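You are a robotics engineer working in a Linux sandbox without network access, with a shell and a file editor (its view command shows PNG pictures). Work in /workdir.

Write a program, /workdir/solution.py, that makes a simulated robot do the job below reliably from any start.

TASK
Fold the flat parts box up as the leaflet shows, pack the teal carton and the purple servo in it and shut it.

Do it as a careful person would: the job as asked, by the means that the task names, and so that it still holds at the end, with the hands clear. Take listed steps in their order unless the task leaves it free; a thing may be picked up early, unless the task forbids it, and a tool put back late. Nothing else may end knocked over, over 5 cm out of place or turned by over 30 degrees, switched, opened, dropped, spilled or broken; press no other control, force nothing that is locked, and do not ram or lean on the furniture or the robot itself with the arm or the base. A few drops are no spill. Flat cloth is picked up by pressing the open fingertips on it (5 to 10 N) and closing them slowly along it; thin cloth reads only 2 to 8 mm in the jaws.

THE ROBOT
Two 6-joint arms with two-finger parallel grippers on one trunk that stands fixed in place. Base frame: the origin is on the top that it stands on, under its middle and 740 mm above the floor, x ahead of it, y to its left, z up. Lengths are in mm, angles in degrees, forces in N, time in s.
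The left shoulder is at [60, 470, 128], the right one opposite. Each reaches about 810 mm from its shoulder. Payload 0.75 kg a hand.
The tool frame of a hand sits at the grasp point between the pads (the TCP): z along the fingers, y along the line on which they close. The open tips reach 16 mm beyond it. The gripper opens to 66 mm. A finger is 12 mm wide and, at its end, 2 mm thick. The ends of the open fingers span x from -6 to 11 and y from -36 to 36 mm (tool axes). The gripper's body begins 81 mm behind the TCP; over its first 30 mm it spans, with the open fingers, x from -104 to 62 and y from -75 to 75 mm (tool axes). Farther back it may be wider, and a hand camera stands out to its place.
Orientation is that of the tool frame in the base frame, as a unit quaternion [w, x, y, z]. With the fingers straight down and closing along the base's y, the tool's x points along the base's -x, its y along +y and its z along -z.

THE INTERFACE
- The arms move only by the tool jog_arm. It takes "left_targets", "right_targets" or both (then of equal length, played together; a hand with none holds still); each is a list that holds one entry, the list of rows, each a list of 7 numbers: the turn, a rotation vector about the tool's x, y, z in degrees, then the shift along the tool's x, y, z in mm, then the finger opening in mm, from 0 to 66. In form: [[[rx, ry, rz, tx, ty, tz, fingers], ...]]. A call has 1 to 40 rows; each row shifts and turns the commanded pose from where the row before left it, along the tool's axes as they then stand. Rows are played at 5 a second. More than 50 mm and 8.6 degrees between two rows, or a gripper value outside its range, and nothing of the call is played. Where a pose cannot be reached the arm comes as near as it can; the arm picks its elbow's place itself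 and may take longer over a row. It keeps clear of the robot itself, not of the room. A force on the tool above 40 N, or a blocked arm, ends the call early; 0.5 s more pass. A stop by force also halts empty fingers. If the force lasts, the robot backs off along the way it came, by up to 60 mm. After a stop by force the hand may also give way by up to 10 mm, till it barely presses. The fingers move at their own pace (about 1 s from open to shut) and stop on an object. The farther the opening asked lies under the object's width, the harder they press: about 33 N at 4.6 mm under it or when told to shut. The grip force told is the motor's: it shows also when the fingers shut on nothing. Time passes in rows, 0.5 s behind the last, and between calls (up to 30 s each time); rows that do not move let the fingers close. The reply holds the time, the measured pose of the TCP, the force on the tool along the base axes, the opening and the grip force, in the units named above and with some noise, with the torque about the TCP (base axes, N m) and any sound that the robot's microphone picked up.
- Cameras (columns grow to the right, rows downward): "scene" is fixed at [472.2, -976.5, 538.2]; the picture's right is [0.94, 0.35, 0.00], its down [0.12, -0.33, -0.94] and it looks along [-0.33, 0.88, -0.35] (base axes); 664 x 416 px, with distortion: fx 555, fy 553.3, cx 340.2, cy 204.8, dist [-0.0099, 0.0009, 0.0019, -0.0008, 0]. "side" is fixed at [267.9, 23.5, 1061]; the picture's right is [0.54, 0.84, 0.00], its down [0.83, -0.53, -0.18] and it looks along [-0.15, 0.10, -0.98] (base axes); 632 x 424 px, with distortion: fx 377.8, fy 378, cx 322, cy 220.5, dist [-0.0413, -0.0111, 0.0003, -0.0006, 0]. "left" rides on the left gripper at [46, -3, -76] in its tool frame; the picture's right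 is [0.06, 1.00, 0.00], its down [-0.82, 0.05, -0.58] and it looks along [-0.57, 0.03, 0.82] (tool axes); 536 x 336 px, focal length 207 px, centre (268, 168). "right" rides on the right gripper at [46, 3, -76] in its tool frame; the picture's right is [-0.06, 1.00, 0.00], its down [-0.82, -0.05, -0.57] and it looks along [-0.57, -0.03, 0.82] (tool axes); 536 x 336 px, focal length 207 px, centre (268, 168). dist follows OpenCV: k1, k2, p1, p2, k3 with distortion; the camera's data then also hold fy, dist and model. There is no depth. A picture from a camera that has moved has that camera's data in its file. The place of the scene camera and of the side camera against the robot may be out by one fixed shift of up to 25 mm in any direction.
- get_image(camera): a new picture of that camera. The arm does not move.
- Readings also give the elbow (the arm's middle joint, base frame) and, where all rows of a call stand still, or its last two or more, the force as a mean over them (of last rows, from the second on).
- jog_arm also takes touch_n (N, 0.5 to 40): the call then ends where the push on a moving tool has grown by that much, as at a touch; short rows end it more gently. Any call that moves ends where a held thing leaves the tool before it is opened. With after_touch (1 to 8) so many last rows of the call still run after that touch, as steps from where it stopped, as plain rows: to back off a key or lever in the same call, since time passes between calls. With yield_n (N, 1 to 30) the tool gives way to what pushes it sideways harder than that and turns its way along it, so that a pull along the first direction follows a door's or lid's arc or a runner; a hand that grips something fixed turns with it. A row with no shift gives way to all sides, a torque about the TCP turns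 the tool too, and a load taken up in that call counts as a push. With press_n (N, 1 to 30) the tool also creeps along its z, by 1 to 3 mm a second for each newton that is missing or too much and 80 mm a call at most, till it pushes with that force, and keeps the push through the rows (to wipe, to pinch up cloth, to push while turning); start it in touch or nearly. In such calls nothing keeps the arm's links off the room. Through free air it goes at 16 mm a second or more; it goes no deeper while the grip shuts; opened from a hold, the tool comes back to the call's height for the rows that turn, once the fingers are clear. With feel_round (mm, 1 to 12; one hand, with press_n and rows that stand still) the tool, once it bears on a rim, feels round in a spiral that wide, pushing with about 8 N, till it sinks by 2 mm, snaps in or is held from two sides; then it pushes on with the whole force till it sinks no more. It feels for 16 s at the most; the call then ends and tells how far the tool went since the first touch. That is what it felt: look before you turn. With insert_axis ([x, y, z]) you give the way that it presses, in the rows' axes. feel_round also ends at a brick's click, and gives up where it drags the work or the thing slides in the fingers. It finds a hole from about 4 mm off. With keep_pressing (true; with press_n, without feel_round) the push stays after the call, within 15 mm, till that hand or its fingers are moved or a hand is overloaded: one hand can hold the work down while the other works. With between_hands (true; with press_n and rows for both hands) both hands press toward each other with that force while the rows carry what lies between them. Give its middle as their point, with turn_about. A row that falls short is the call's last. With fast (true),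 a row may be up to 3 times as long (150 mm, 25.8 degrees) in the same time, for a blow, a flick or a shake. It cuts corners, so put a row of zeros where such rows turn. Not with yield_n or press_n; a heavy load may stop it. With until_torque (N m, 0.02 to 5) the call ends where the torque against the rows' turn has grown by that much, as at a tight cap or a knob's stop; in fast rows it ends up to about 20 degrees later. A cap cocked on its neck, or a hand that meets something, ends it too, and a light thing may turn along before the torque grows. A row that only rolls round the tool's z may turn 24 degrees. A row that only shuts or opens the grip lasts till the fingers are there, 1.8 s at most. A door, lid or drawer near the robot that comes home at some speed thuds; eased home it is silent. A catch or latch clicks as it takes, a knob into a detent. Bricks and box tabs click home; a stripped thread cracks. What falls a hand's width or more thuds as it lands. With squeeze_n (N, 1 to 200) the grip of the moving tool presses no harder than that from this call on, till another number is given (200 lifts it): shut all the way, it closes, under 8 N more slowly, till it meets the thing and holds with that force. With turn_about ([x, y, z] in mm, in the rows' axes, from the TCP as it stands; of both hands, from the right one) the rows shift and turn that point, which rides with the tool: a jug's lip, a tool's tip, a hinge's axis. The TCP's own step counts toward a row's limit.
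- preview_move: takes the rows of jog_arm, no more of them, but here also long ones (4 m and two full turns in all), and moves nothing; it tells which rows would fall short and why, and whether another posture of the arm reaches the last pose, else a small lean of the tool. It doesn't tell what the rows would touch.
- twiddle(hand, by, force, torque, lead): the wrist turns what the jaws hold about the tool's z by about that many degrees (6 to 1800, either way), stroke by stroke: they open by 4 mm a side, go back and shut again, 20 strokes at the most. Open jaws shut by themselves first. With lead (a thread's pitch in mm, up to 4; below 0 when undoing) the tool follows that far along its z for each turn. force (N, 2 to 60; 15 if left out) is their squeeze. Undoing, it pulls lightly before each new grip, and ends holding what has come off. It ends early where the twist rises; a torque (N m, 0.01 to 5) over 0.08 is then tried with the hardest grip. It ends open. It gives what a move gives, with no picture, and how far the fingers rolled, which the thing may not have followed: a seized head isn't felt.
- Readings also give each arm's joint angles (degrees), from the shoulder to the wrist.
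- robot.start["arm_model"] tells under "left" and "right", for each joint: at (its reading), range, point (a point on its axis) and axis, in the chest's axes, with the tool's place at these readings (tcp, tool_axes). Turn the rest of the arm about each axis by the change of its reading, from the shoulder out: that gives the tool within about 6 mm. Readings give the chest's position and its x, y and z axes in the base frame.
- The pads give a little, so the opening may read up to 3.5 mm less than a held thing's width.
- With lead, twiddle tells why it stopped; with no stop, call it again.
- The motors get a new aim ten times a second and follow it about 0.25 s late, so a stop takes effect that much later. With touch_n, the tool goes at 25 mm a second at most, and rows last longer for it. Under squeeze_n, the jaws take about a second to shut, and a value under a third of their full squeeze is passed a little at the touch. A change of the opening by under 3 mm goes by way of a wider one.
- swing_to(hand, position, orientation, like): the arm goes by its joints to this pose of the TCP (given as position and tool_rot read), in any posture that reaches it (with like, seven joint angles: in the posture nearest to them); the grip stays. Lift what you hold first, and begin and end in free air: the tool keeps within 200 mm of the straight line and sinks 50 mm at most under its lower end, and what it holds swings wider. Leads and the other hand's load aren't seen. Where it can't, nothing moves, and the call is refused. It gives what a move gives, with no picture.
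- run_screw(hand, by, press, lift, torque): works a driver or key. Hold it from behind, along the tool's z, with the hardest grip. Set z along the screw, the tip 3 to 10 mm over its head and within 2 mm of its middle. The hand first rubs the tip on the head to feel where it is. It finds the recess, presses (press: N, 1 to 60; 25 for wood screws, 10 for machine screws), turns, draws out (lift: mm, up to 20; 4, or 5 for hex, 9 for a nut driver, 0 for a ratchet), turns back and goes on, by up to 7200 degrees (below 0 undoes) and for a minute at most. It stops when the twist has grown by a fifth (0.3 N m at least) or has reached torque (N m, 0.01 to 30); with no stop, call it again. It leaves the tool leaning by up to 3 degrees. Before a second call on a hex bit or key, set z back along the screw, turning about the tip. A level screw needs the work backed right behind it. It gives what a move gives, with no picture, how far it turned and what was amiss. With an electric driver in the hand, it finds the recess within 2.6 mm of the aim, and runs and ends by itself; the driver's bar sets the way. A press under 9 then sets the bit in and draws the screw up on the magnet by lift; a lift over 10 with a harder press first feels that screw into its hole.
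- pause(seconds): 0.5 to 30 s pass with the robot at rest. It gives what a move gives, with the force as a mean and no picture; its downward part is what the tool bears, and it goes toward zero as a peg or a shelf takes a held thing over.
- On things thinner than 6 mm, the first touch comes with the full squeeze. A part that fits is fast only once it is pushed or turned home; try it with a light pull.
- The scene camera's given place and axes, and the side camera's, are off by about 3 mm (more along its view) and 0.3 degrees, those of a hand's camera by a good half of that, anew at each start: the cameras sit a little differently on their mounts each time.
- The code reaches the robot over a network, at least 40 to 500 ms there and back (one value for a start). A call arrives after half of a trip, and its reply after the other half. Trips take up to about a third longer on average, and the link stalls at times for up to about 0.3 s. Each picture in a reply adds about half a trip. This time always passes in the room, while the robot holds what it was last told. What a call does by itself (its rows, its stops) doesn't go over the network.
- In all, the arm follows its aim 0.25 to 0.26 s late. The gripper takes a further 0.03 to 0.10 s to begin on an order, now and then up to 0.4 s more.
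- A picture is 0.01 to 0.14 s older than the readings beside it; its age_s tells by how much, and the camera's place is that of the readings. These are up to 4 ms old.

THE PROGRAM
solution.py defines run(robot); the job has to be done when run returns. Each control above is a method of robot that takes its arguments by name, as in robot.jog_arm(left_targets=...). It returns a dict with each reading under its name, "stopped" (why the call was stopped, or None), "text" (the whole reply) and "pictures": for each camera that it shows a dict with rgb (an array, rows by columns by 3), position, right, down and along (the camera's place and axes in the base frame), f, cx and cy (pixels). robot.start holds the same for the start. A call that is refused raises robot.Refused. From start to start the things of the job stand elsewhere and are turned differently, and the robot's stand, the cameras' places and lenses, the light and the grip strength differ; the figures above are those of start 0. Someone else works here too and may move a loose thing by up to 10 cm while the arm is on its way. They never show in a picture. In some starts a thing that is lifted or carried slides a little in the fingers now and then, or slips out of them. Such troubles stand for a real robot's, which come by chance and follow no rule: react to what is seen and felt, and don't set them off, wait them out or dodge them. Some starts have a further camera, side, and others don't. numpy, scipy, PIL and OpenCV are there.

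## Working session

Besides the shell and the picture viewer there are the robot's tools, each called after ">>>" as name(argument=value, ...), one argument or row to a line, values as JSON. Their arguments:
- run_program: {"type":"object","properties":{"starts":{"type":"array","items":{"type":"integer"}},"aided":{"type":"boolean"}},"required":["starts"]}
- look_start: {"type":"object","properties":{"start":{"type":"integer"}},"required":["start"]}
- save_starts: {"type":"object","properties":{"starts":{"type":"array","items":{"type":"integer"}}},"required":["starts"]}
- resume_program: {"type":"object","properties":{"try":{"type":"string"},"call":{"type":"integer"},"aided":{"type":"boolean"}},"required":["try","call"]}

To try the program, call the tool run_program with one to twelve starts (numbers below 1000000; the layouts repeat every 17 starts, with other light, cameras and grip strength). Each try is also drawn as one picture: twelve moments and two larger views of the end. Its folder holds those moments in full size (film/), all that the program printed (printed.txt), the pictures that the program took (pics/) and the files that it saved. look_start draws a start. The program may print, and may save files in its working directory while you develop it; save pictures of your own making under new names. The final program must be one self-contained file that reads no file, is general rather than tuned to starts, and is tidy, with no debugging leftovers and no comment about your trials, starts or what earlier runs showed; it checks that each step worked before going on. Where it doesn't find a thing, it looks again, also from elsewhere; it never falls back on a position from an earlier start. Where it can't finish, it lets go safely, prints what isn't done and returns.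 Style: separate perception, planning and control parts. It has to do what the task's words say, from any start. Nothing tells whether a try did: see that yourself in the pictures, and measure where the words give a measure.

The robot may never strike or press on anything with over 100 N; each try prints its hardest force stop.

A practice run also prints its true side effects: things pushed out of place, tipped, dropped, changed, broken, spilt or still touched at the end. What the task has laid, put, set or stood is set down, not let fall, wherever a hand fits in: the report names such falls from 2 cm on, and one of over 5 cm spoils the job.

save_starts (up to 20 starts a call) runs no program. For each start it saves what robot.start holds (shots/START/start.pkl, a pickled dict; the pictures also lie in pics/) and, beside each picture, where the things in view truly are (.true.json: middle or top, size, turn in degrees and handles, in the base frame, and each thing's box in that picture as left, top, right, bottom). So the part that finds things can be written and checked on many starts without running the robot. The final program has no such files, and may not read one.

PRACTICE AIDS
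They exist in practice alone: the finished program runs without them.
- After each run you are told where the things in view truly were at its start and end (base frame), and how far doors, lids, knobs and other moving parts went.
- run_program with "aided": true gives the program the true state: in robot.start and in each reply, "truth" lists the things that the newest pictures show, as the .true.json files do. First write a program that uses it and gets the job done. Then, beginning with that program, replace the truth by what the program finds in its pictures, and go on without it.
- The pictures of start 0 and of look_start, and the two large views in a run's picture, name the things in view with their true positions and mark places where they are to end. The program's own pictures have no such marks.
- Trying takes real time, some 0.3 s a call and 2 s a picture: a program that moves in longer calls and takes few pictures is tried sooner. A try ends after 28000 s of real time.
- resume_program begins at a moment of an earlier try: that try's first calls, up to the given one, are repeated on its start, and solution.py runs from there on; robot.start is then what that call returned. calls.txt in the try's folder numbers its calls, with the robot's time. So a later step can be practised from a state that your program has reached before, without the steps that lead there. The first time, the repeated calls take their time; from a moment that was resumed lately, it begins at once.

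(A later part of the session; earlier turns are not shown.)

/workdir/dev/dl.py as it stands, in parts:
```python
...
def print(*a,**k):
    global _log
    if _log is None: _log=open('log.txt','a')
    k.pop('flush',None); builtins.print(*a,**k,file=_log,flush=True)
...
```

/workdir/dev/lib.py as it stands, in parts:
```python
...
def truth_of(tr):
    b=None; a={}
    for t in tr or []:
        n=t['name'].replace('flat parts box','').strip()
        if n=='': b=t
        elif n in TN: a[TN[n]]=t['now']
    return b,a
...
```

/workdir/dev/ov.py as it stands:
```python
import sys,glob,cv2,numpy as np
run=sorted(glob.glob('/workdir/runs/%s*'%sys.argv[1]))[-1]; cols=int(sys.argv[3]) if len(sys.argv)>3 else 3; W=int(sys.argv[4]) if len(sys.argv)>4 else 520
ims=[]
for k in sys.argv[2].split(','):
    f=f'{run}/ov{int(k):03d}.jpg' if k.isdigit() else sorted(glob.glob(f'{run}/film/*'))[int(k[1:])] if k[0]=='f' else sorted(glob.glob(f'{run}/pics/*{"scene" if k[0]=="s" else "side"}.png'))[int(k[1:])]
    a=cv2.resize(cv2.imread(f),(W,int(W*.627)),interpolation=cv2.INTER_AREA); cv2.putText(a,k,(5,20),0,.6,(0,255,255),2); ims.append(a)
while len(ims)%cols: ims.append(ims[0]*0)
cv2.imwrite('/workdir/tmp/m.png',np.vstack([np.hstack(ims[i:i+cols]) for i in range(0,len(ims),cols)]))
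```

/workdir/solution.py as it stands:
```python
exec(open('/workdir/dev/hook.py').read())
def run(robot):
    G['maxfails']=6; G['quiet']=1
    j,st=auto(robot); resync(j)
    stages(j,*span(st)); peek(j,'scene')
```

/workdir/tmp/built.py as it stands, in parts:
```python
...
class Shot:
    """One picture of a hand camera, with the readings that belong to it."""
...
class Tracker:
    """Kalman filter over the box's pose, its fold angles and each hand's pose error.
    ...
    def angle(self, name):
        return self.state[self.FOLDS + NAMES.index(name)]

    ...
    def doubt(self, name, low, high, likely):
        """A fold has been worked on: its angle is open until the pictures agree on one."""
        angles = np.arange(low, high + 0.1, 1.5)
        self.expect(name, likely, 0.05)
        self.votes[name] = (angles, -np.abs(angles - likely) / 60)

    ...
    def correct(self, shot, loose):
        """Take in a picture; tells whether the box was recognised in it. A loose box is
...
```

```bash
cd /workdir; cat src/q_pack.py; python3 dev/ov.py 079 4,5,7,11,22,23,25,27,f11 3 600
```

```text
class Packing(Bench):
    """Finding the things, and moving the two items with the far hand."""

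    def survey(self):
        """Find the blank; the half of the table that it lies on gives each hand its part."""
        tracker = self.tracker
        for view in ((130, 250, 195), (90, 300, 230), (190, 200, 230)):
            for hand in sorted(HANDS, key=lambda each: abs(self.arms.tool(each).origin[1])):
                self.arms.travel(hand, self.overview(hand, *view))
            shots, fits = {hand: self.arms.shot(hand) for hand in HANDS}, {}
            for hand, side in zip(HANDS, (1, -1)):
                yaws = 90 - side * 90 + np.arange(-56, 57, 4)
                fits[hand] = tracker.fit_anywhere(shots[hand], vec(110, side * 190, 0), 161, yaws)
            self.near, self.far = sorted(HANDS, key=lambda each: -fits[each].score)
            log('  survey', [(h, ii(f.state[[0, 1, 5]]), ii(f[:2])) for h, f in fits.items()])
            if fits[self.near].score > 25:
                break
        else:
            raise Unfinished("the flat box is not to be seen")
        self.lane = 1.0 if self.near == "left" else -1.0
        tracker.adopt(shots[self.near], fits[self.near])
        for item in (CARTON, SERVO):
            if not any(self.spot(shots[hand], item) for hand in (self.far, self.near)):
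                self.seek(item)

    def spot(self, shot, item, level=0.0):
        """Note where a picture shows the item; tells whether it does."""
        found = find_item(shot, self.tracker.camera(shot), item, vec(100, -self.lane * 130, 0), 300, level)
        log('  spot', item.name, found and (ii([*found.place[:2], found.yaw]), round(found.quality, 2)), true_item(shot, item))
        if found:
            self.sightings[item.name] = found
        return bool(found)

    def seek(self, item):
        """Look for the item from several places."""
        for view in ((130, 250, 170), (60, 270, 170), (170, 150, 170), (110, 330, 170), (200, 60, 170)):
            self.arms.travel(self.far, self.overview(self.far, *view), height=150)
            if self.spot(self.arms.shot(self.far), item):
                return
        raise Unfinished(f"the {item.name} is not to be seen")

    def grips(self, item):
        """Ways to take the item, as turns from its own yaw, the roomiest first."""
        def awkwardness(way):
            tool = self.grip(item, way, 3).frame
            corners = tool([(-104, 0, -96), (62, 0, -96), (0, 75, -96), (0, -75, -96)])
            room = np.linalg.norm(corners[:, :2], axis=1).min()
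            rolled = abs(self.arms.roll(self.far, tool))
            return rolled / 4 + 3 * max(0, rolled - 150) + 3 * max(0, 70 - room) + (60 if way % 180 else 0)

        return sorted(range(0, 360, 180 if item is CARTON else 90), key=awkwardness)

    def grip(self, item, way, height):
        """The open hand over the item; close to the mast it leans away from that."""
        place, yaw, _ = self.sightings[item.name]
        level = turn((yaw + way) * Z)
        lean = unit(place * [1, 1, 0]) @ level * np.interp(norm(place[:2]), (110, 180), (16, 0))
        axes = level @ turn([-np.clip(lean[1], -5, 5), lean[0], 0]) @ np.column_stack([X, -Y, -Z])
        return self.at(place + Z * height, axes, OPEN, frame=BASE)

    def line_up(self, item, attempt):
        """Bring the open fingers right over the item, looking again at each step."""
        hand, arms, height, last = self.far, self.arms, 80, None
        for _ in range(7):
            ways = self.grips(item)
            way = ways[attempt // 2 % len(ways)]
            if last is not None and height < 50:
                way = min(ways, key=lambda each: abs(wrap(self.sightings[item.name].yaw + each - last)))
            aimed, last = self.grip(item, way, height), self.sightings[item.name].yaw + way
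            if height > 50:
                arms.travel(hand, aimed, height=115)
            else:
                arms.settle(hand, aimed)
            if not self.spot(arms.shot(hand), item):
                self.seek(item)
                height = 80
                continue
            way = min(ways, key=lambda each: abs(wrap(self.sightings[item.name].yaw + each - last)))
            miss = arms.tool(hand).relative(self.grip(item, way, height).frame)
            off, turned = norm(miss.origin[:2]), norm(rotation_vector(miss.axes))
            if height < 50 and abs(miss.origin[1]) < 4 and off < 8 and turned < 7:
                return way
            height = 34 if off < 40 and turned < 40 else 80
        raise Snag(f"the hand does not line up with the {item.name}")

    def pick_up(self, item, attempt):
        """Take the item; gives the tool's place in the item's frame."""
        hand, arms = self.far, self.arms
        way = self.line_up(item, attempt)
        arms.move(hand, [self.grip(item, way, 10)], step=10)
        arms.press(hand, 3, [STILL] * 8)
        table = arms.tool(hand)(Z * TIP)[2]
        log('  touch', round(table))
        if table > 14:
            raise Snag(f"a finger came down on the {item.name}")
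        arms.move(hand, [arms.shifted(hand, Z * 3), Pose(None, 0), STILL])
        if not self.has_hold():
            raise Snag(f"the fingers missed the {item.name}")
        self.carried = item
        place, yaw, _ = self.sightings[item.name]
        lying = Frame(turn((yaw + way) * Z), place)
        held = lying.relative(arms.tool(hand))
        return Frame(held.axes, held.origin - vec(0, held(Z * TIP)[1], held(Z * TIP)[2] - 3))

    def has_hold(self):
        return 12 < self.arms.opening(self.far) < 60

    def carry(self, poses):
        self.arms.move(self.far, poses + [STILL], step=22, turn_step=7)
        if not self.has_hold():
            name, self.carried = self.carried.name, None
            raise Snag(f"the {name} slipped out of the fingers")

    def carry_to(self, held, place, height):
        """Take what is held to this height over a place, rising on the way."""
        hand, arms = self.far, self.arms
        here, there = arms.goal(hand), Frame(place.axes, place.origin + Z * height).carry(held)
        rolled = arms.roll(hand, there) - arms.roll(hand, here)
        halfway = (here.origin + there.origin) / 2 * [1, 1, 0] + Z * there.origin[2]
        up = there.origin[2] - here.origin[2] if self.is_by_tray(here.origin) else min(height, 36)
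        self.carry([arms.shifted(hand, Z * up), Pose(Frame(turn(rolled / 2 * Z) @ here.axes, halfway)), Pose(there)])

    def is_by_tray(self, point):
        return self.tracker.angle("front") > 45 and self.tracker.box().inside(point)[1] > -230

    def is_in_the_way(self, item):
        return -self.lane * self.sightings[item.name].place[1] < 140

    def free_place(self, item):
        """A bare spot between the mast and the far arm, away from the other item."""
        own = self.sightings[item.name].place
        other = self.sightings[(SERVO if item is CARTON else CARTON).name].place
        places = [vec(x, -self.lane * y, 0) for x in range(15, 91, 15) for y in range(175, 296, 15)]
        return min(places, key=lambda place: norm(place - own) + 0.7 * abs(place[0] - 75)
                   + 10 * max(0, 110 - norm(place - other)))

    def put_aside(self, item, attempt):
        hand, arms = self.far, self.arms
        arms.travel(hand, self.grip(item, self.grips(item)[attempt // 2 % 2], 80), height=115)
        if not self.spot(arms.shot(hand), item):
            self.seek(item)
        if self.is_in_the_way(item):
            held = self.pick_up(item, attempt)
            place = Frame(self.station(0, 0).axes @ turn(-90 * Z), self.free_place(item))
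            self.carry_to(held, place, 36)
            self.carry([Pose(Frame(place.axes, place.origin + Z * 9).carry(held))])
            self.set_down()
            if not self.spot(arms.shot(hand), item):
                self.seek(item)
        return not self.is_in_the_way(item)

    def clear_work_place(self):
        for item in sorted((CARTON, SERVO), key=lambda each: -abs(self.sightings[each.name].place[1])):
            if -self.lane * self.sightings[item.name].place[1] < 175:
                self.insist(self.far, f"the {item.name} could not be put aside", self.put_aside, item, attempts=5)
        self.arms.travel(self.far, self.overview(self.far, 190, 250, 170))

    def is_packed(self, item):
        x, y, _ = self.tracker.box().inside(self.sightings[item.name].place)
        return abs(x) < 80 and abs(y) < 72

    def look_into_tray(self, item):
        shot = self.arms.shot(self.far)
        self.tracker.correct(shot, loose=True)
        return self.spot(shot, item, BOARD) and self.is_packed(item)

    def pack_item(self, item, x, attempt):
        hand, arms = self.far, self.arms
        if attempt:
            arms.travel(hand, self.at((0, -10, 110), self.across(hand), OPEN))
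            if self.look_into_tray(item):
                return True
            self.seek(item)
        held = self.pick_up(item, attempt)

        def place():
            return self.tracker.box().carry(Frame(self.across(hand) @ np.diag([1, -1, -1]), vec(x, -6, BOARD)))

        def over(height):
            return Pose(Frame(place().axes, place().origin + Z * height).carry(held))

        self.carry_to(held, place(), 76)
        for _ in range(3):
            aimed = place().origin
            self.look(hand)
            if norm(place().origin - aimed) < 30:
                break
            self.carry([over(76)])
        arms.settle(hand, over(70), tolerance=4)
        self.carry([over(10)])
        self.set_down()
        return self.look_into_tray(item)

    def pack(self):
        self.let_go(self.far)
        self.look(self.far)
        for item, x in ((CARTON, -32), (SERVO, 47)):
            self.insist(self.far, f"the {item.name} is not packed", self.pack_item, item, self.lane * x, attempts=6)
```

View /workdir/tmp/m.png

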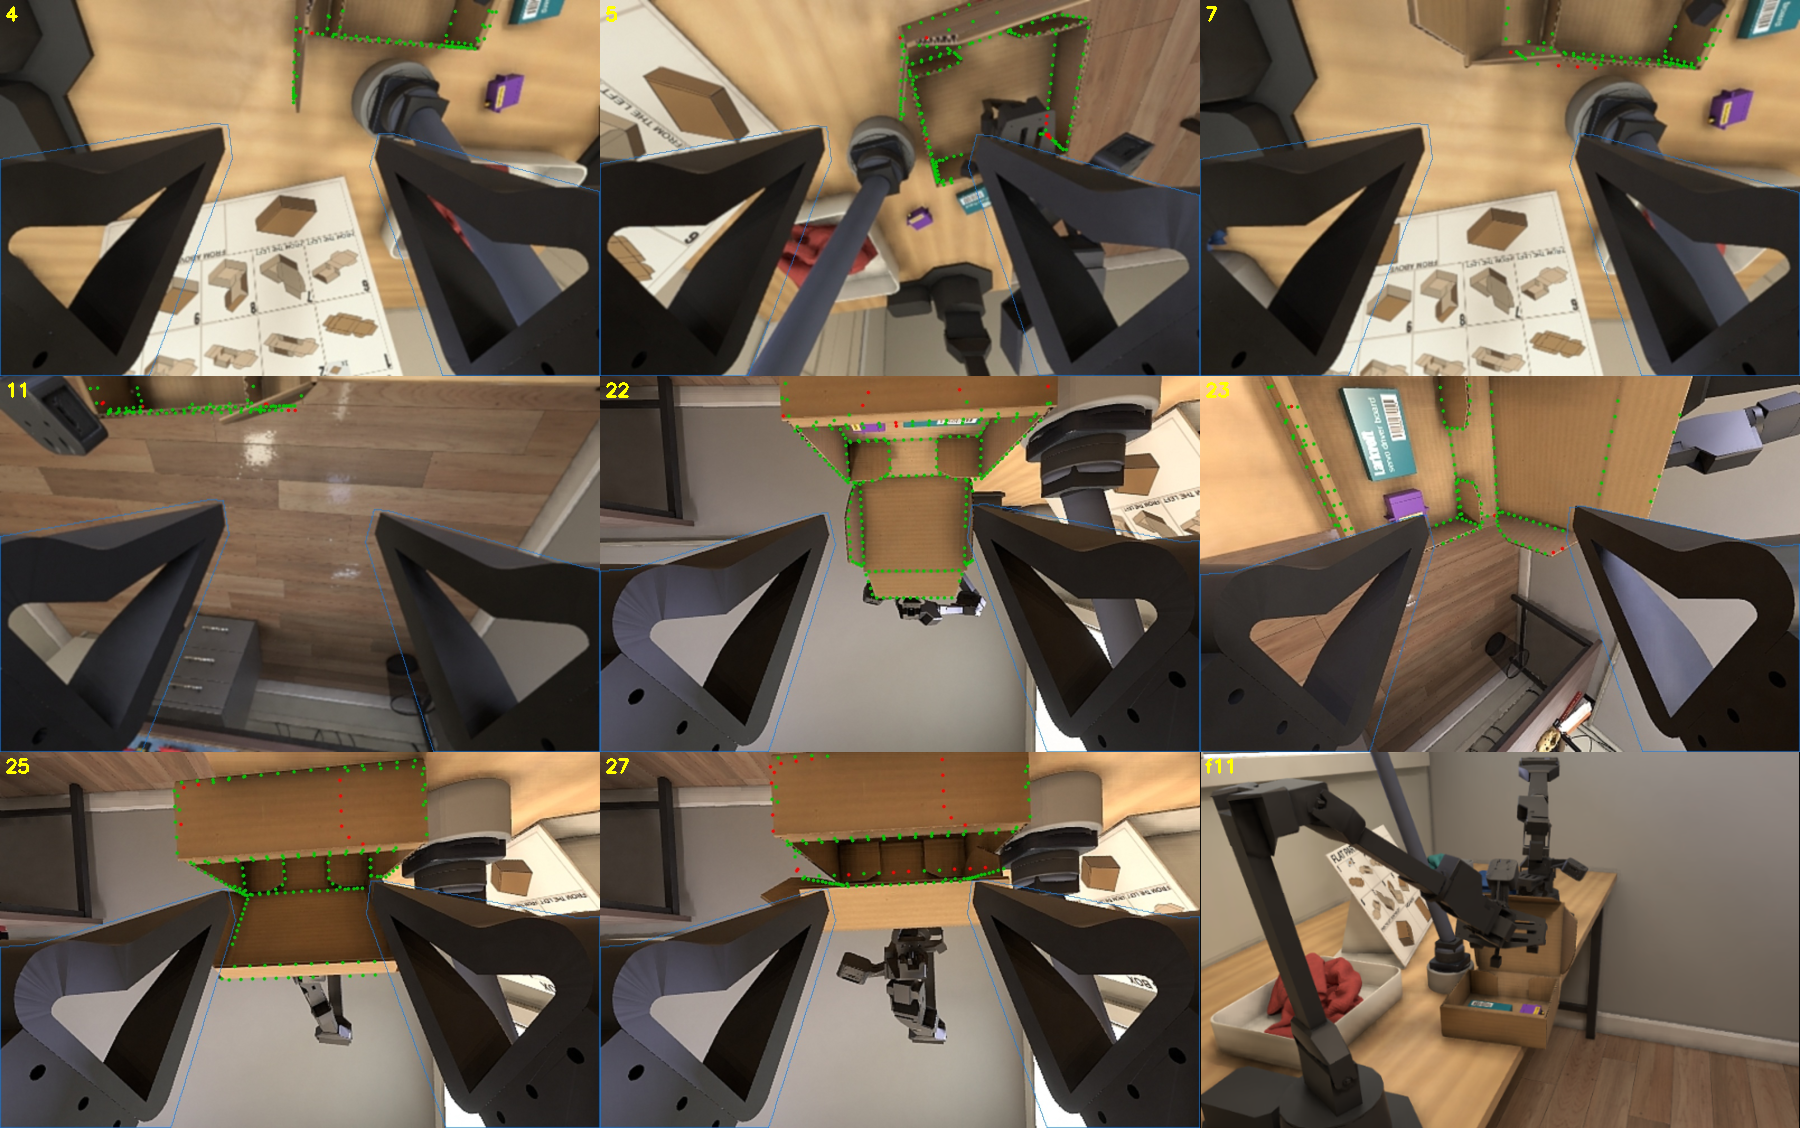

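```bash
cd /workdir; grep -l "lid=8[5-9]\|lid=9[0-3]" runs/*/log.txt | tr '\n' ' '; echo; for f in $(grep -l "peek.*lid=\(8[4-9]\|9[0-5]\)" runs/*/log.txt); do echo $f; grep "peek" $f | tail -1 | cut -c1-200; done
```

```text
runs/056_start12/log.txt runs/058_start12/log.txt runs/059_start12/log.txt runs/060_start12/log.txt runs/061_start12/log.txt runs/073_start75/log.txt runs/073_start82/log.txt runs/079_start82/log.txt 
runs/061_start12/log.txt
  peek scene ('(145 -24 2 -177)', 0) top=82 inner=98 front=90 flap=84 lid=94 back=88 w-=88 s-=90 e++=90 e-+=90 w+=88 s+=90
```

```bash
cd /workdir; cut -c1-170 runs/061_start12/log.txt | tail -50; cat runs/061_start12/solution.py | tail -40; cat runs/061_start12/printed.txt | tail
```

```text
  resync (144 -28 2 180) back=41 e-+=85 lid=52 flap=58 e++=87 w-=83 w+=88 s-=89 s+=90 top=80 inner=99 front=90
> t686 back=41 lid=52 flap=58 (1 137 52) F(2 7 1) g36 lean(-1 51) T(144 -28 2 180 0)
== lower_lid call 391 t686
  L1l  86/178 (146 -28 180) T(144 -28 180) e--~89 e+-~89
> t695 back=41 lid=51 flap=58 (1 -83 46) F(1 -8 2) g36 lean(0 -55) T(144 -30 2 180 0)
> t697 back=51 lid=53 flap=58 (2 120 60) F(3 7 0) g36 lean(-1 51) T(144 -30 2 180 0)
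> t699 back=66 lid=55 flap=58 (-1 100 65) F(3 10 1) g36 lean(-1 50) T(146 -30 2 -179 0)
> t701 back=79 lid=54 flap=58 (-1 83 66) F(2 9 2) g36 lean(-1 50) T(146 -30 2 -179 0)
> t702 back=86 lid=60 flap=58 (0 72 63) F(1 8 2) g36 lean(-1 50) T(145 -31 2 -179 0)
> t704 back=86 lid=62 flap=58 (1 71 62) F(2 8 1) g36 lean(-1 45) T(145 -31 2 -180 0)
> t705 back=89 lid=62 flap=58 (-1 71 60) F(3 8 -0) g36 lean(-1 40) T(145 -31 2 -180 0)
== tuck_flap call 409 t705
> t709 back=86 lid=65 flap=58 (3 -131 93) F(-1 1 -7) g66 lean(-0 -54) T(145 -27 2 -180 0)
  L2l  62/141 (146 -27 180) T(145 -27 -180) e-+=89/85 back=85/88 lid=65/64 w-=87/83
flap at (-73 125)
> t713 back=85 lid=65 flap=65 (0 -68 122) F(1 -9 2) g36 lean(-0 -54) T(145 -26 2 -179 0)
> t715 back=85 lid=65 flap=65 (-0 -68 122) F(-1 5 2) g36 lean(-0 -55) T(145 -26 2 -179 0)
> t718 back=86 lid=73 flap=93 (-3 -64 89) F(2 -2 5) g36 lean(0 -55) T(145 -27 2 -179 0)
> t720 back=86 lid=78 flap=98 (-4 -65 74) F(-0 -2 5) g36 lean(1 -55) T(145 -28 2 -179 0)
> t722 back=87 lid=80 flap=96 (-2 -67 65) F(-2 -2 7) g36 lean(1 -55) T(144 -28 2 -179 0)
> t726 back=87 lid=81 flap=94 (2 -100 116) F(-1 0 -5) g36 lean(-0 -54) T(144 -27 2 -179 0)
== press_lid call 426 t726
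> t732 back=87 lid=81 flap=94 (-2 -55 96) F(1 2 6) g36 lean(0 -25) T(144 -27 2 -179 0)
> t734 back=87 lid=85 flap=92 (-2 -58 78) F(-1 1 7) g36 lean(0 -25) T(144 -28 2 -179 0)
> t736 back=88 lid=89 flap=90 (-2 -59 68) F(-1 -1 6) g36 lean(1 -25) T(144 -28 2 -179 0)
> t737 back=88 lid=92 flap=88 (-1 -58 61) F(-1 0 6) g36 lean(1 -25) T(144 -28 2 -178 0)
> t740 back=88 lid=95 flap=84 (-1 -58 52) F(-1 -2 14) g36 lean(1 -26) T(144 -28 2 -178 0)
> t748 back=88 lid=94 flap=84 (5 -63 100) F(-2 2 -7) g36 lean(-0 -24) T(145 -24 2 -177 0)
> t751 back=88 lid=94 flap=84 (-0 93 87) F(-3 -9 -3) g36 lean(-1 40) T(145 -24 2 -177 0)
> t758 back=88 lid=94 flap=84 (0 95 140) F(-1 -2 -5) g36 lean(-1 40) T(145 -24 2 -177 0)
== end call 446 t758
  peek scene ('(145 -24 2 -177)', 0) top=82 inner=98 front=90 flap=84 lid=94 back=88 w-=88 s-=90 e++=90 e-+=90 w+=88 s+=90
exec(open('/workdir/dev/hook.py').read())
def run(robot):
    G['cheat']=2; G['tol']=2; G['maxfails']=1; G['quiet']=1
    j=begin(robot,('060_start12','lower_lid')); resync(j); a=j.arms; F=j.far; N=j.near
    Job.dev=lambda s,h:ee(s,'>',h,('back','lid','flap'))
    b,l=j.tracker.angle('back'),j.tracker.angle('lid')
    a.move(N,[a.shifted(N,j.tracker.box().axes@Y*30),j.at_hinge(b,l,20),STILL,STILL],step=10); a.follow(N,[j.at_hinge(b,l,8),j.at_hinge(b,l)]); j.dev(N)
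    stages(j,'lower_lid','tuck_flap','press_lid','end'); peek(j,'scene')
```

```bash
cd /workdir; sed -n '/== bend_flap/,$p' runs/073_start75/log.txt | cut -c1-170 | head -40;  sed -n '/== bend_flap/,$p' runs/073_start82/log.txt | cut -c1-170 | head -40
```

```text
== bend_flap call 433 t792
  L68l  102/199 (152 -27 179) T(154 -27 179) w+=86/98
  >back_u1874 t805 back=40 lid=46 flap=2 w-=83 w+=86 (0 144 48) F(2 8 0) g36 lean(-0 51) T(154 -27 2 179 0)
  L69l  63/131 (153 -27 179) T(154 -27 179) front=90/85 w+=86/98
  >twist_1888 t815 back=40 lid=46 flap=2 w-=83 w+=86 (-1 143 213) F(3 -16 -4) g66 lean(-0 -37) T(154 -27 2 179 0)
  >twist_1890 t817 back=34 lid=60 flap=32 w-=83 w+=86 (1 131 196) F(-4 21 4) g2 lean(-0 -36) T(153 -35 2 178 0)
  >twist_1892 t821 back=34 lid=65 flap=94 w-=83 w+=86 (9 120 188) F(3 -9 6) g2 lean(-1 -77) T(157 -39 2 178 0)
  L70l  97/188 (151 -39 178) T(158 -35 178) front=90/83 flap=55/61[1] w+=86/98
== lower_lid call 453 t836
  >lower_1917 t847 back=84 lid=44 w+=81 (-2 71 69) F(5 18 12) g36 lean(1 52) T(159 -35 1 178 0)
   !463 stopped in row 2 (right hand): the force on the tool passed 
#463 lower_lid1919 N (0 67 70) lag(0 0 0) F(0 -2 1) g39 q(70 -12 146 83 12 4) stopped in row 2 (right hand): the force on the tool passed its limit 
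  >lower_1920 t850 back=90 lid=38 w+=80 (0 67 70) F(0 -2 1) g39 lean(0 46) T(159 -35 2 178 0)
== tuck_flap call 464 t850
  L71l  69/131 (151 -39 178) T(159 -35 178) front=90/83 back=90/82 lid=39/47 flap=55/65 w+=80/98
flap at (-36 172) edge (0 -54 167)
  >push_f1940 t859 back=90 lid=26 flap=90 w-=76 w+=80 (-1 -33 168) F(1 -13 2) g36 lean(1 -54) T(160 -30 2 178 0)
  >push_f1940 t862 back=70 lid=49 flap=55 w-=76 w+=80 (3 -64 166) F(-2 9 -1) g36 lean(0 -55) T(159 -13 2 178 0)
  >push_f1940 t867 back=70 lid=50 flap=55 w+=80 (-0 -64 95) F(1 2 4) g36 lean(0 -55) T(159 -13 2 178 0)
  >push_f1940 t870 back=70 lid=50 w+=80 (-0 -63 75) F(0 2 5) g36 lean(1 -55) T(159 -13 2 178 0)
  >push_f1940 t871 back=70 lid=50 w+=80 (0 -67 65) F(1 2 4) g36 lean(0 -55) T(159 -13 2 178 0)
  L72l  51/130 (161 -160 197) T(159 -13 178) front=90/83 back=70/84 lid=50/96 flap~70 w-=76/82 w+=80/98
edge (0 -83 14)
#482 push_flap_in1931 F (-25 -172 102) lag(0 0 0) F(-2 -9 -0) g36 q(80 3 129 173 7 -176)  left hand out of reach, approached as far as the arm can: row 10 (row 10: joint 
  L73l  34/105 (159 -173 195) T(159 -13 178) front=90/83 back=70/84 lid=50/96 flap=55/70 w-~82 w+=80/98
flap at (-77 31) edge (0 -83 13)
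#484 push_flap_in1937 F (-26 -184 96) lag(0 0 0) F(-3 -8 1) g36 q(80 4 128 173 7 -176)  left hand out of reach, approached as far as the arm can: row 1 (row 1: joint 6 at
  SNAG the left hand was held up on its way
#486 push_flap_in1931 F (-24 -179 117) lag(0 0 0) F(-2 -6 -3) g36 q(80 2 125 167 2 -170)  left hand out of reach, approached as far as the arm can: row 1 (row 1: the arm 
  L74l  25/127 (156 -175 191) T(159 -13 178) front=90/83 back=70/84 lid=50/96 flap=55/70 w-=76/82 w+=80/98
flap at (-77 31) edge (0 -83 13)
#488 push_flap_in1937 F (-15 -176 113) lag(0 0 0) F(-1 -8 1) g36 q(80 3 125 171 2 -174)  left hand out of reach, approached as far as the arm can: row 1 (row 1: joint 6 a
  SNAG the left hand was held up on its way
UNFINISHED the flap is not tucked in: the left hand was held up on its way
  peek scene ('(159 -13 2 178)', 0) back=70 lid=50 flap=55 e++=92 top=81 w+=80 e-+=90 inner=98 front=90 e+-=90 s+=90 w-=76
== bend_flap call 372 t710
  >back_u1874 t723 back=44 lid=49 flap=1 w-=82 w+=85 (1 138 53) F(-4 6 -0) g36 lean(0 51) T(160 30 2 2 0)
  L58r  68/132 (156 31 1) T(160 30 2) e+-~86
  >twist_1888 t734 back=44 lid=49 flap=1 w-=82 w+=85 (3 119 215) F(-4 -18 -6) g65 lean(-1 -36) T(160 30 2 2 0)
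  >twist_1890 t736 back=44 lid=54 flap=26 w-=82 w+=85 (2 110 197) F(5 22 4) g2 lean(-1 -35) T(160 32 2 3 0)
  >twist_1892 t739 back=46 lid=56 flap=96 w-=82 w+=85 (-5 101 188) F(-3 -14 7) g2 lean(1 -70) T(172 35 2 0 0)
  L59r  98/184 (156 31 2) T(166 30 2) e+-=90/86 front=90/85 back=42/43 lid=54/50 flap=55/60[4]
== lower_lid call 392 t755
   !400 stopped in row 2 (left hand): the force on the tool passed i
#400 lower_lid1916 N (1 78 67) lag(0 0 0) F(0 2 3) g36 q(65 -8 148 113 20 -38) stopped in row 2 (left hand): the force on the tool passed its limit a
  >lower_1917 t768 back=91 lid=38 w-=81 (1 78 67) F(0 2 3) g36 lean(-0 52) T(167 28 2 2 0)
   !402 stopped in row 2 (left hand): the force on the tool passed i
#402 lower_lid1919 N (1 77 68) lag(0 0 0) F(0 5 3) g35 q(66 -8 144 89 16 -11) stopped in row 2 (left hand): the force on the tool passed its limit a
   !403 stopped in row 2 (left hand): the force on the tool passed i
#403 lower_lid1919 N (0 76 68) lag(0 0 0) F(0 2 2) g37 q(67 -8 142 66 17 12) stopped in row 2 (left hand): the force on the tool passed its limit a
  >lower_1920 t771 back=91 lid=37 w-=81 (0 76 68) F(0 2 2) g37 lean(0 43) T(172 25 2 4 0)
== tuck_flap call 404 t771
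  L60r  67/136 (158 26 3) T(172 23 4) front=90/85 back=89/82 lid=39/48 flap=55/61 w+~82
flap at (-39 172) edge (0 -57 168)
  >push_f1940 t780 back=90 lid=29 flap=80 w-=81 w+=80 (1 -38 172) F(-2 -12 1) g36 lean(-1 -53) T(172 21 2 4 0)
  >push_f1940 t783 back=68 lid=50 flap=57 w-=81 w+=80 (-4 -64 168) F(4 12 -0) g36 lean(-1 -53) T(176 1 2 6 0)
  >push_f1940 t788 back=68 lid=51 flap=57 w-=81 (3 -65 94) F(-0 2 5) g36 lean(-2 -54) T(176 1 2 6 0)
  >push_f1940 t791 back=68 lid=51 w-=81 (2 -65 74) F(2 2 4) g36 lean(-2 -54) T(176 1 2 6 0)
  >push_f1940 t792 back=68 lid=51 w-=81 (1 -67 65) F(1 1 4) g36 lean(-2 -54) T(176 1 2 6 0)
  L61r  29/78 (158 25 3) T(176 1 6) front=90/85 back=68/83 lid=51/86 flap~40
edge (0 -105 64)
  L62r  25/76 (149 28 2) T(176 1 6) front=90/85 back=68/83 lid=51/86
flap at (-89 74) edge (0 -105 65)
  >push_f1940 t806 back=68 lid=51 w-=81 (1 -85 71) F(-2 -10 3) g36 lean(-1 -53) T(176 1 2 6 0)
  >push_f1940 t808 back=68 lid=51 flap=57 w-=81 (0 -71 81) F(-2 -6 -2) g36 lean(-1 -53) T(176 1 2 6 0)
  >push_f1940 t810 back=68 lid=51 flap=57 w-=81 (1 -65 87) F(-2 -7 0) g36 lean(-1 -53) T(176 1 2 6 0)
  >push_f1940 t812 back=68 lid=51 flap=57 w-=81 (3 -59 82) F(1 2 5) g36 lean(-2 -54) T(176 1 2 6 0)
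  >push_f1940 t814 back=67 lid=51 w-=81 (-1 -66 65) F(0 2 5) g36 lean(-2 -54) T(176 1 2 6 0)
  L63r  43/112 (126 148 24) T(176 1 6) front=90/85 back=67/84 lid=51/94 flap~90
edge (0 -69 15)
== shut_lid call 438 t818
  >press_1959 t830 back=16 lid=65 flap=46 w-=81 w+=80 (10 -59 108) F(7 -4 19) g36 lean(-4 -25) T(194 -43 2 18 0)
  >press_1959 t832 back=9 lid=67 w-=81 w+=80 (-4 -63 60) F(3 -7 9) g36 lean(-3 -23) T(194 -50 2 20 0)
  >press_1959 t834 back=9 lid=67 w-=81 w+=80 (-4 -64 57) F(-11 -29 -1) g36 lean(-2 -22) T(194 -51 2 20 0)
   !449 stopped in row 2 (right hand): the force on the tool passed 
```

```bash
cd /workdir; cat > tmp/wv.py <<'E'
exec(open('/workdir/dev/lib.py').read())
log=print
def ii(v): return '('+' '.join('%.0f'%a for a in v)+')'
def load(run,k):
    d=pickle.load(open(glob.glob(f'/workdir/runs/{run}*')[0]+f'/shot{k:03d}.pkl','rb'))
    T=Tracker(); T.state,T.covariance=[a.copy() for a in d['prior']]; T.votes=d['votes']; T.covered=d['cov']
    s=Shot(d['cam'],d['pic'],d['r'],list(d['me'])); s.truth=d['truth']
    return T,s
if __name__=='__main__':
  for run,k in (('079',22),('079',24),('079',23),('079',12),('073_start75',68),('073_start75',70),('073_start82',57),('073_start82',59),('079',5),('079',9)):
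    T,s=load(run,k); b,ang=truth_of(s.truth)
    for w in(-1,1): T.doubt(('wing',w),30,115,90)
    keep={w:T.votes['wing',w][1] for w in(-1,1)}; A=T.votes['wing',1][0]
    T.correct(s,True)
    print(run,k,ii(T.quality),[(ang.get(('wing',w)),round(T.angle(('wing',w))),round(T.margins['wing',w],1)) for w in(-1,1)])
    for w in(-1,1): print('    ',ii(keep[w][20:54:2]))
  print('    ',ii(A[20:54:2]))
E
python3 tmp/wv.py
```

```text
079 22 (88 179) [(95.9, 87, np.float64(1.5)), (75.5, 74, np.float64(5.3))]
     (0 0 1 1 2 2 2 3 3 3 3 2 0 0 -0 -0 -0)
     (0 2 5 7 8 8 7 6 2 1 -1 -0 1 -0 -0 -0 -0)
079 24 (80 153) [(95.9, 90, np.float64(0.8)), (75.4, 75, np.float64(5.2))]
     (1 1 1 1 1 1 2 2 2 2 3 2 1 0 -0 -0 -0)
     (0 1 4 7 8 8 8 6 3 3 2 2 2 -0 -0 -0 3)
079 23 (59 119) [(95.9, 108, np.float64(0.4)), (75.5, 74, np.float64(3.4))]
     (-0 -0 -0 -0 -0 -0 -0 -0 -0 -0 0 -0 -0 -0 -0 -0 0)
     (2 3 5 6 6 6 6 4 2 0 -0 -0 0 0 0 -0 -0)
079 12 (29 54) [(None, 90, np.float64(0.0)), (None, 90, np.float64(0.0))]
     (-0 -0 -0 -0 -0 -0 -0 -0 -0 -0 0 -0 -0 -0 -0 -0 -0)
     (-0 -0 -0 -0 -0 -0 -0 -0 -0 -0 0 -0 -0 -0 -0 -0 -0)
073_start75 68 (90 175) [(83.3, 82, np.float64(5.9)), (85.5, 84, np.float64(0.0))]
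     (-1 -1 -0 0 1 3 5 7 7 4 2 1 0 -0 -0 -0 -0)
     (1 2 2 2 2 2 3 3 4 3 2 1 2 4 -0 -0 -0)
073_start75 70 (84 164) [(83.3, 81, np.float64(4.5)), (85.5, 82, np.float64(0.0))]
     (-0 0 0 1 3 5 6 7 6 2 2 1 1 2 -0 -0 -0)
     (1 1 1 2 2 2 3 4 4 3 3 3 4 -0 -0 -0 2)
073_start82 57 (95 180) [(82.4, 88, np.float64(0.9)), (85.2, 84, np.float64(3.0))]
     (1 1 1 2 2 2 2 3 3 3 3 2 2 0 -0 -0 -0)
     (-1 -0 -0 1 1 3 6 8 8 7 5 3 5 4 -0 -0 -0)
073_start82 59 (86 163) [(82.4, 86, np.float64(0.3)), (85.2, 82, np.float64(2.4))]
     (2 2 2 2 2 3 3 3 3 3 3 3 3 3 -0 -0 -0)
     (-1 -1 -0 0 2 5 7 8 8 6 4 5 5 4 -0 -0 -0)
079 5 (69 158) [(69.9, 70, np.float64(4.2)), (None, 52, np.float64(-0.0))]
     (-3 -2 -0 4 4 2 0 -1 0 0 1 0 -0 -1 -1 -3 -3)
     (-2 -2 -2 -2 -2 -2 -2 -2 -2 -2 -3 -3 -3 -3 -3 -3 -3)
079 9 (57 117) [(None, 84, np.float64(1.0)), (71.7, 69, np.float64(0.9))]
     (-0 0 0 -0 0 -0 0 1 1 1 1 -0 -1 -2 -2 -2 -1)
     (0 1 2 2 2 0 0 1 1 1 1 0 -1 -1 -2 -2 -2)
     (60 63 66 69 72 75 78 81 84 87 90 93 96 99 102 105 108)
```

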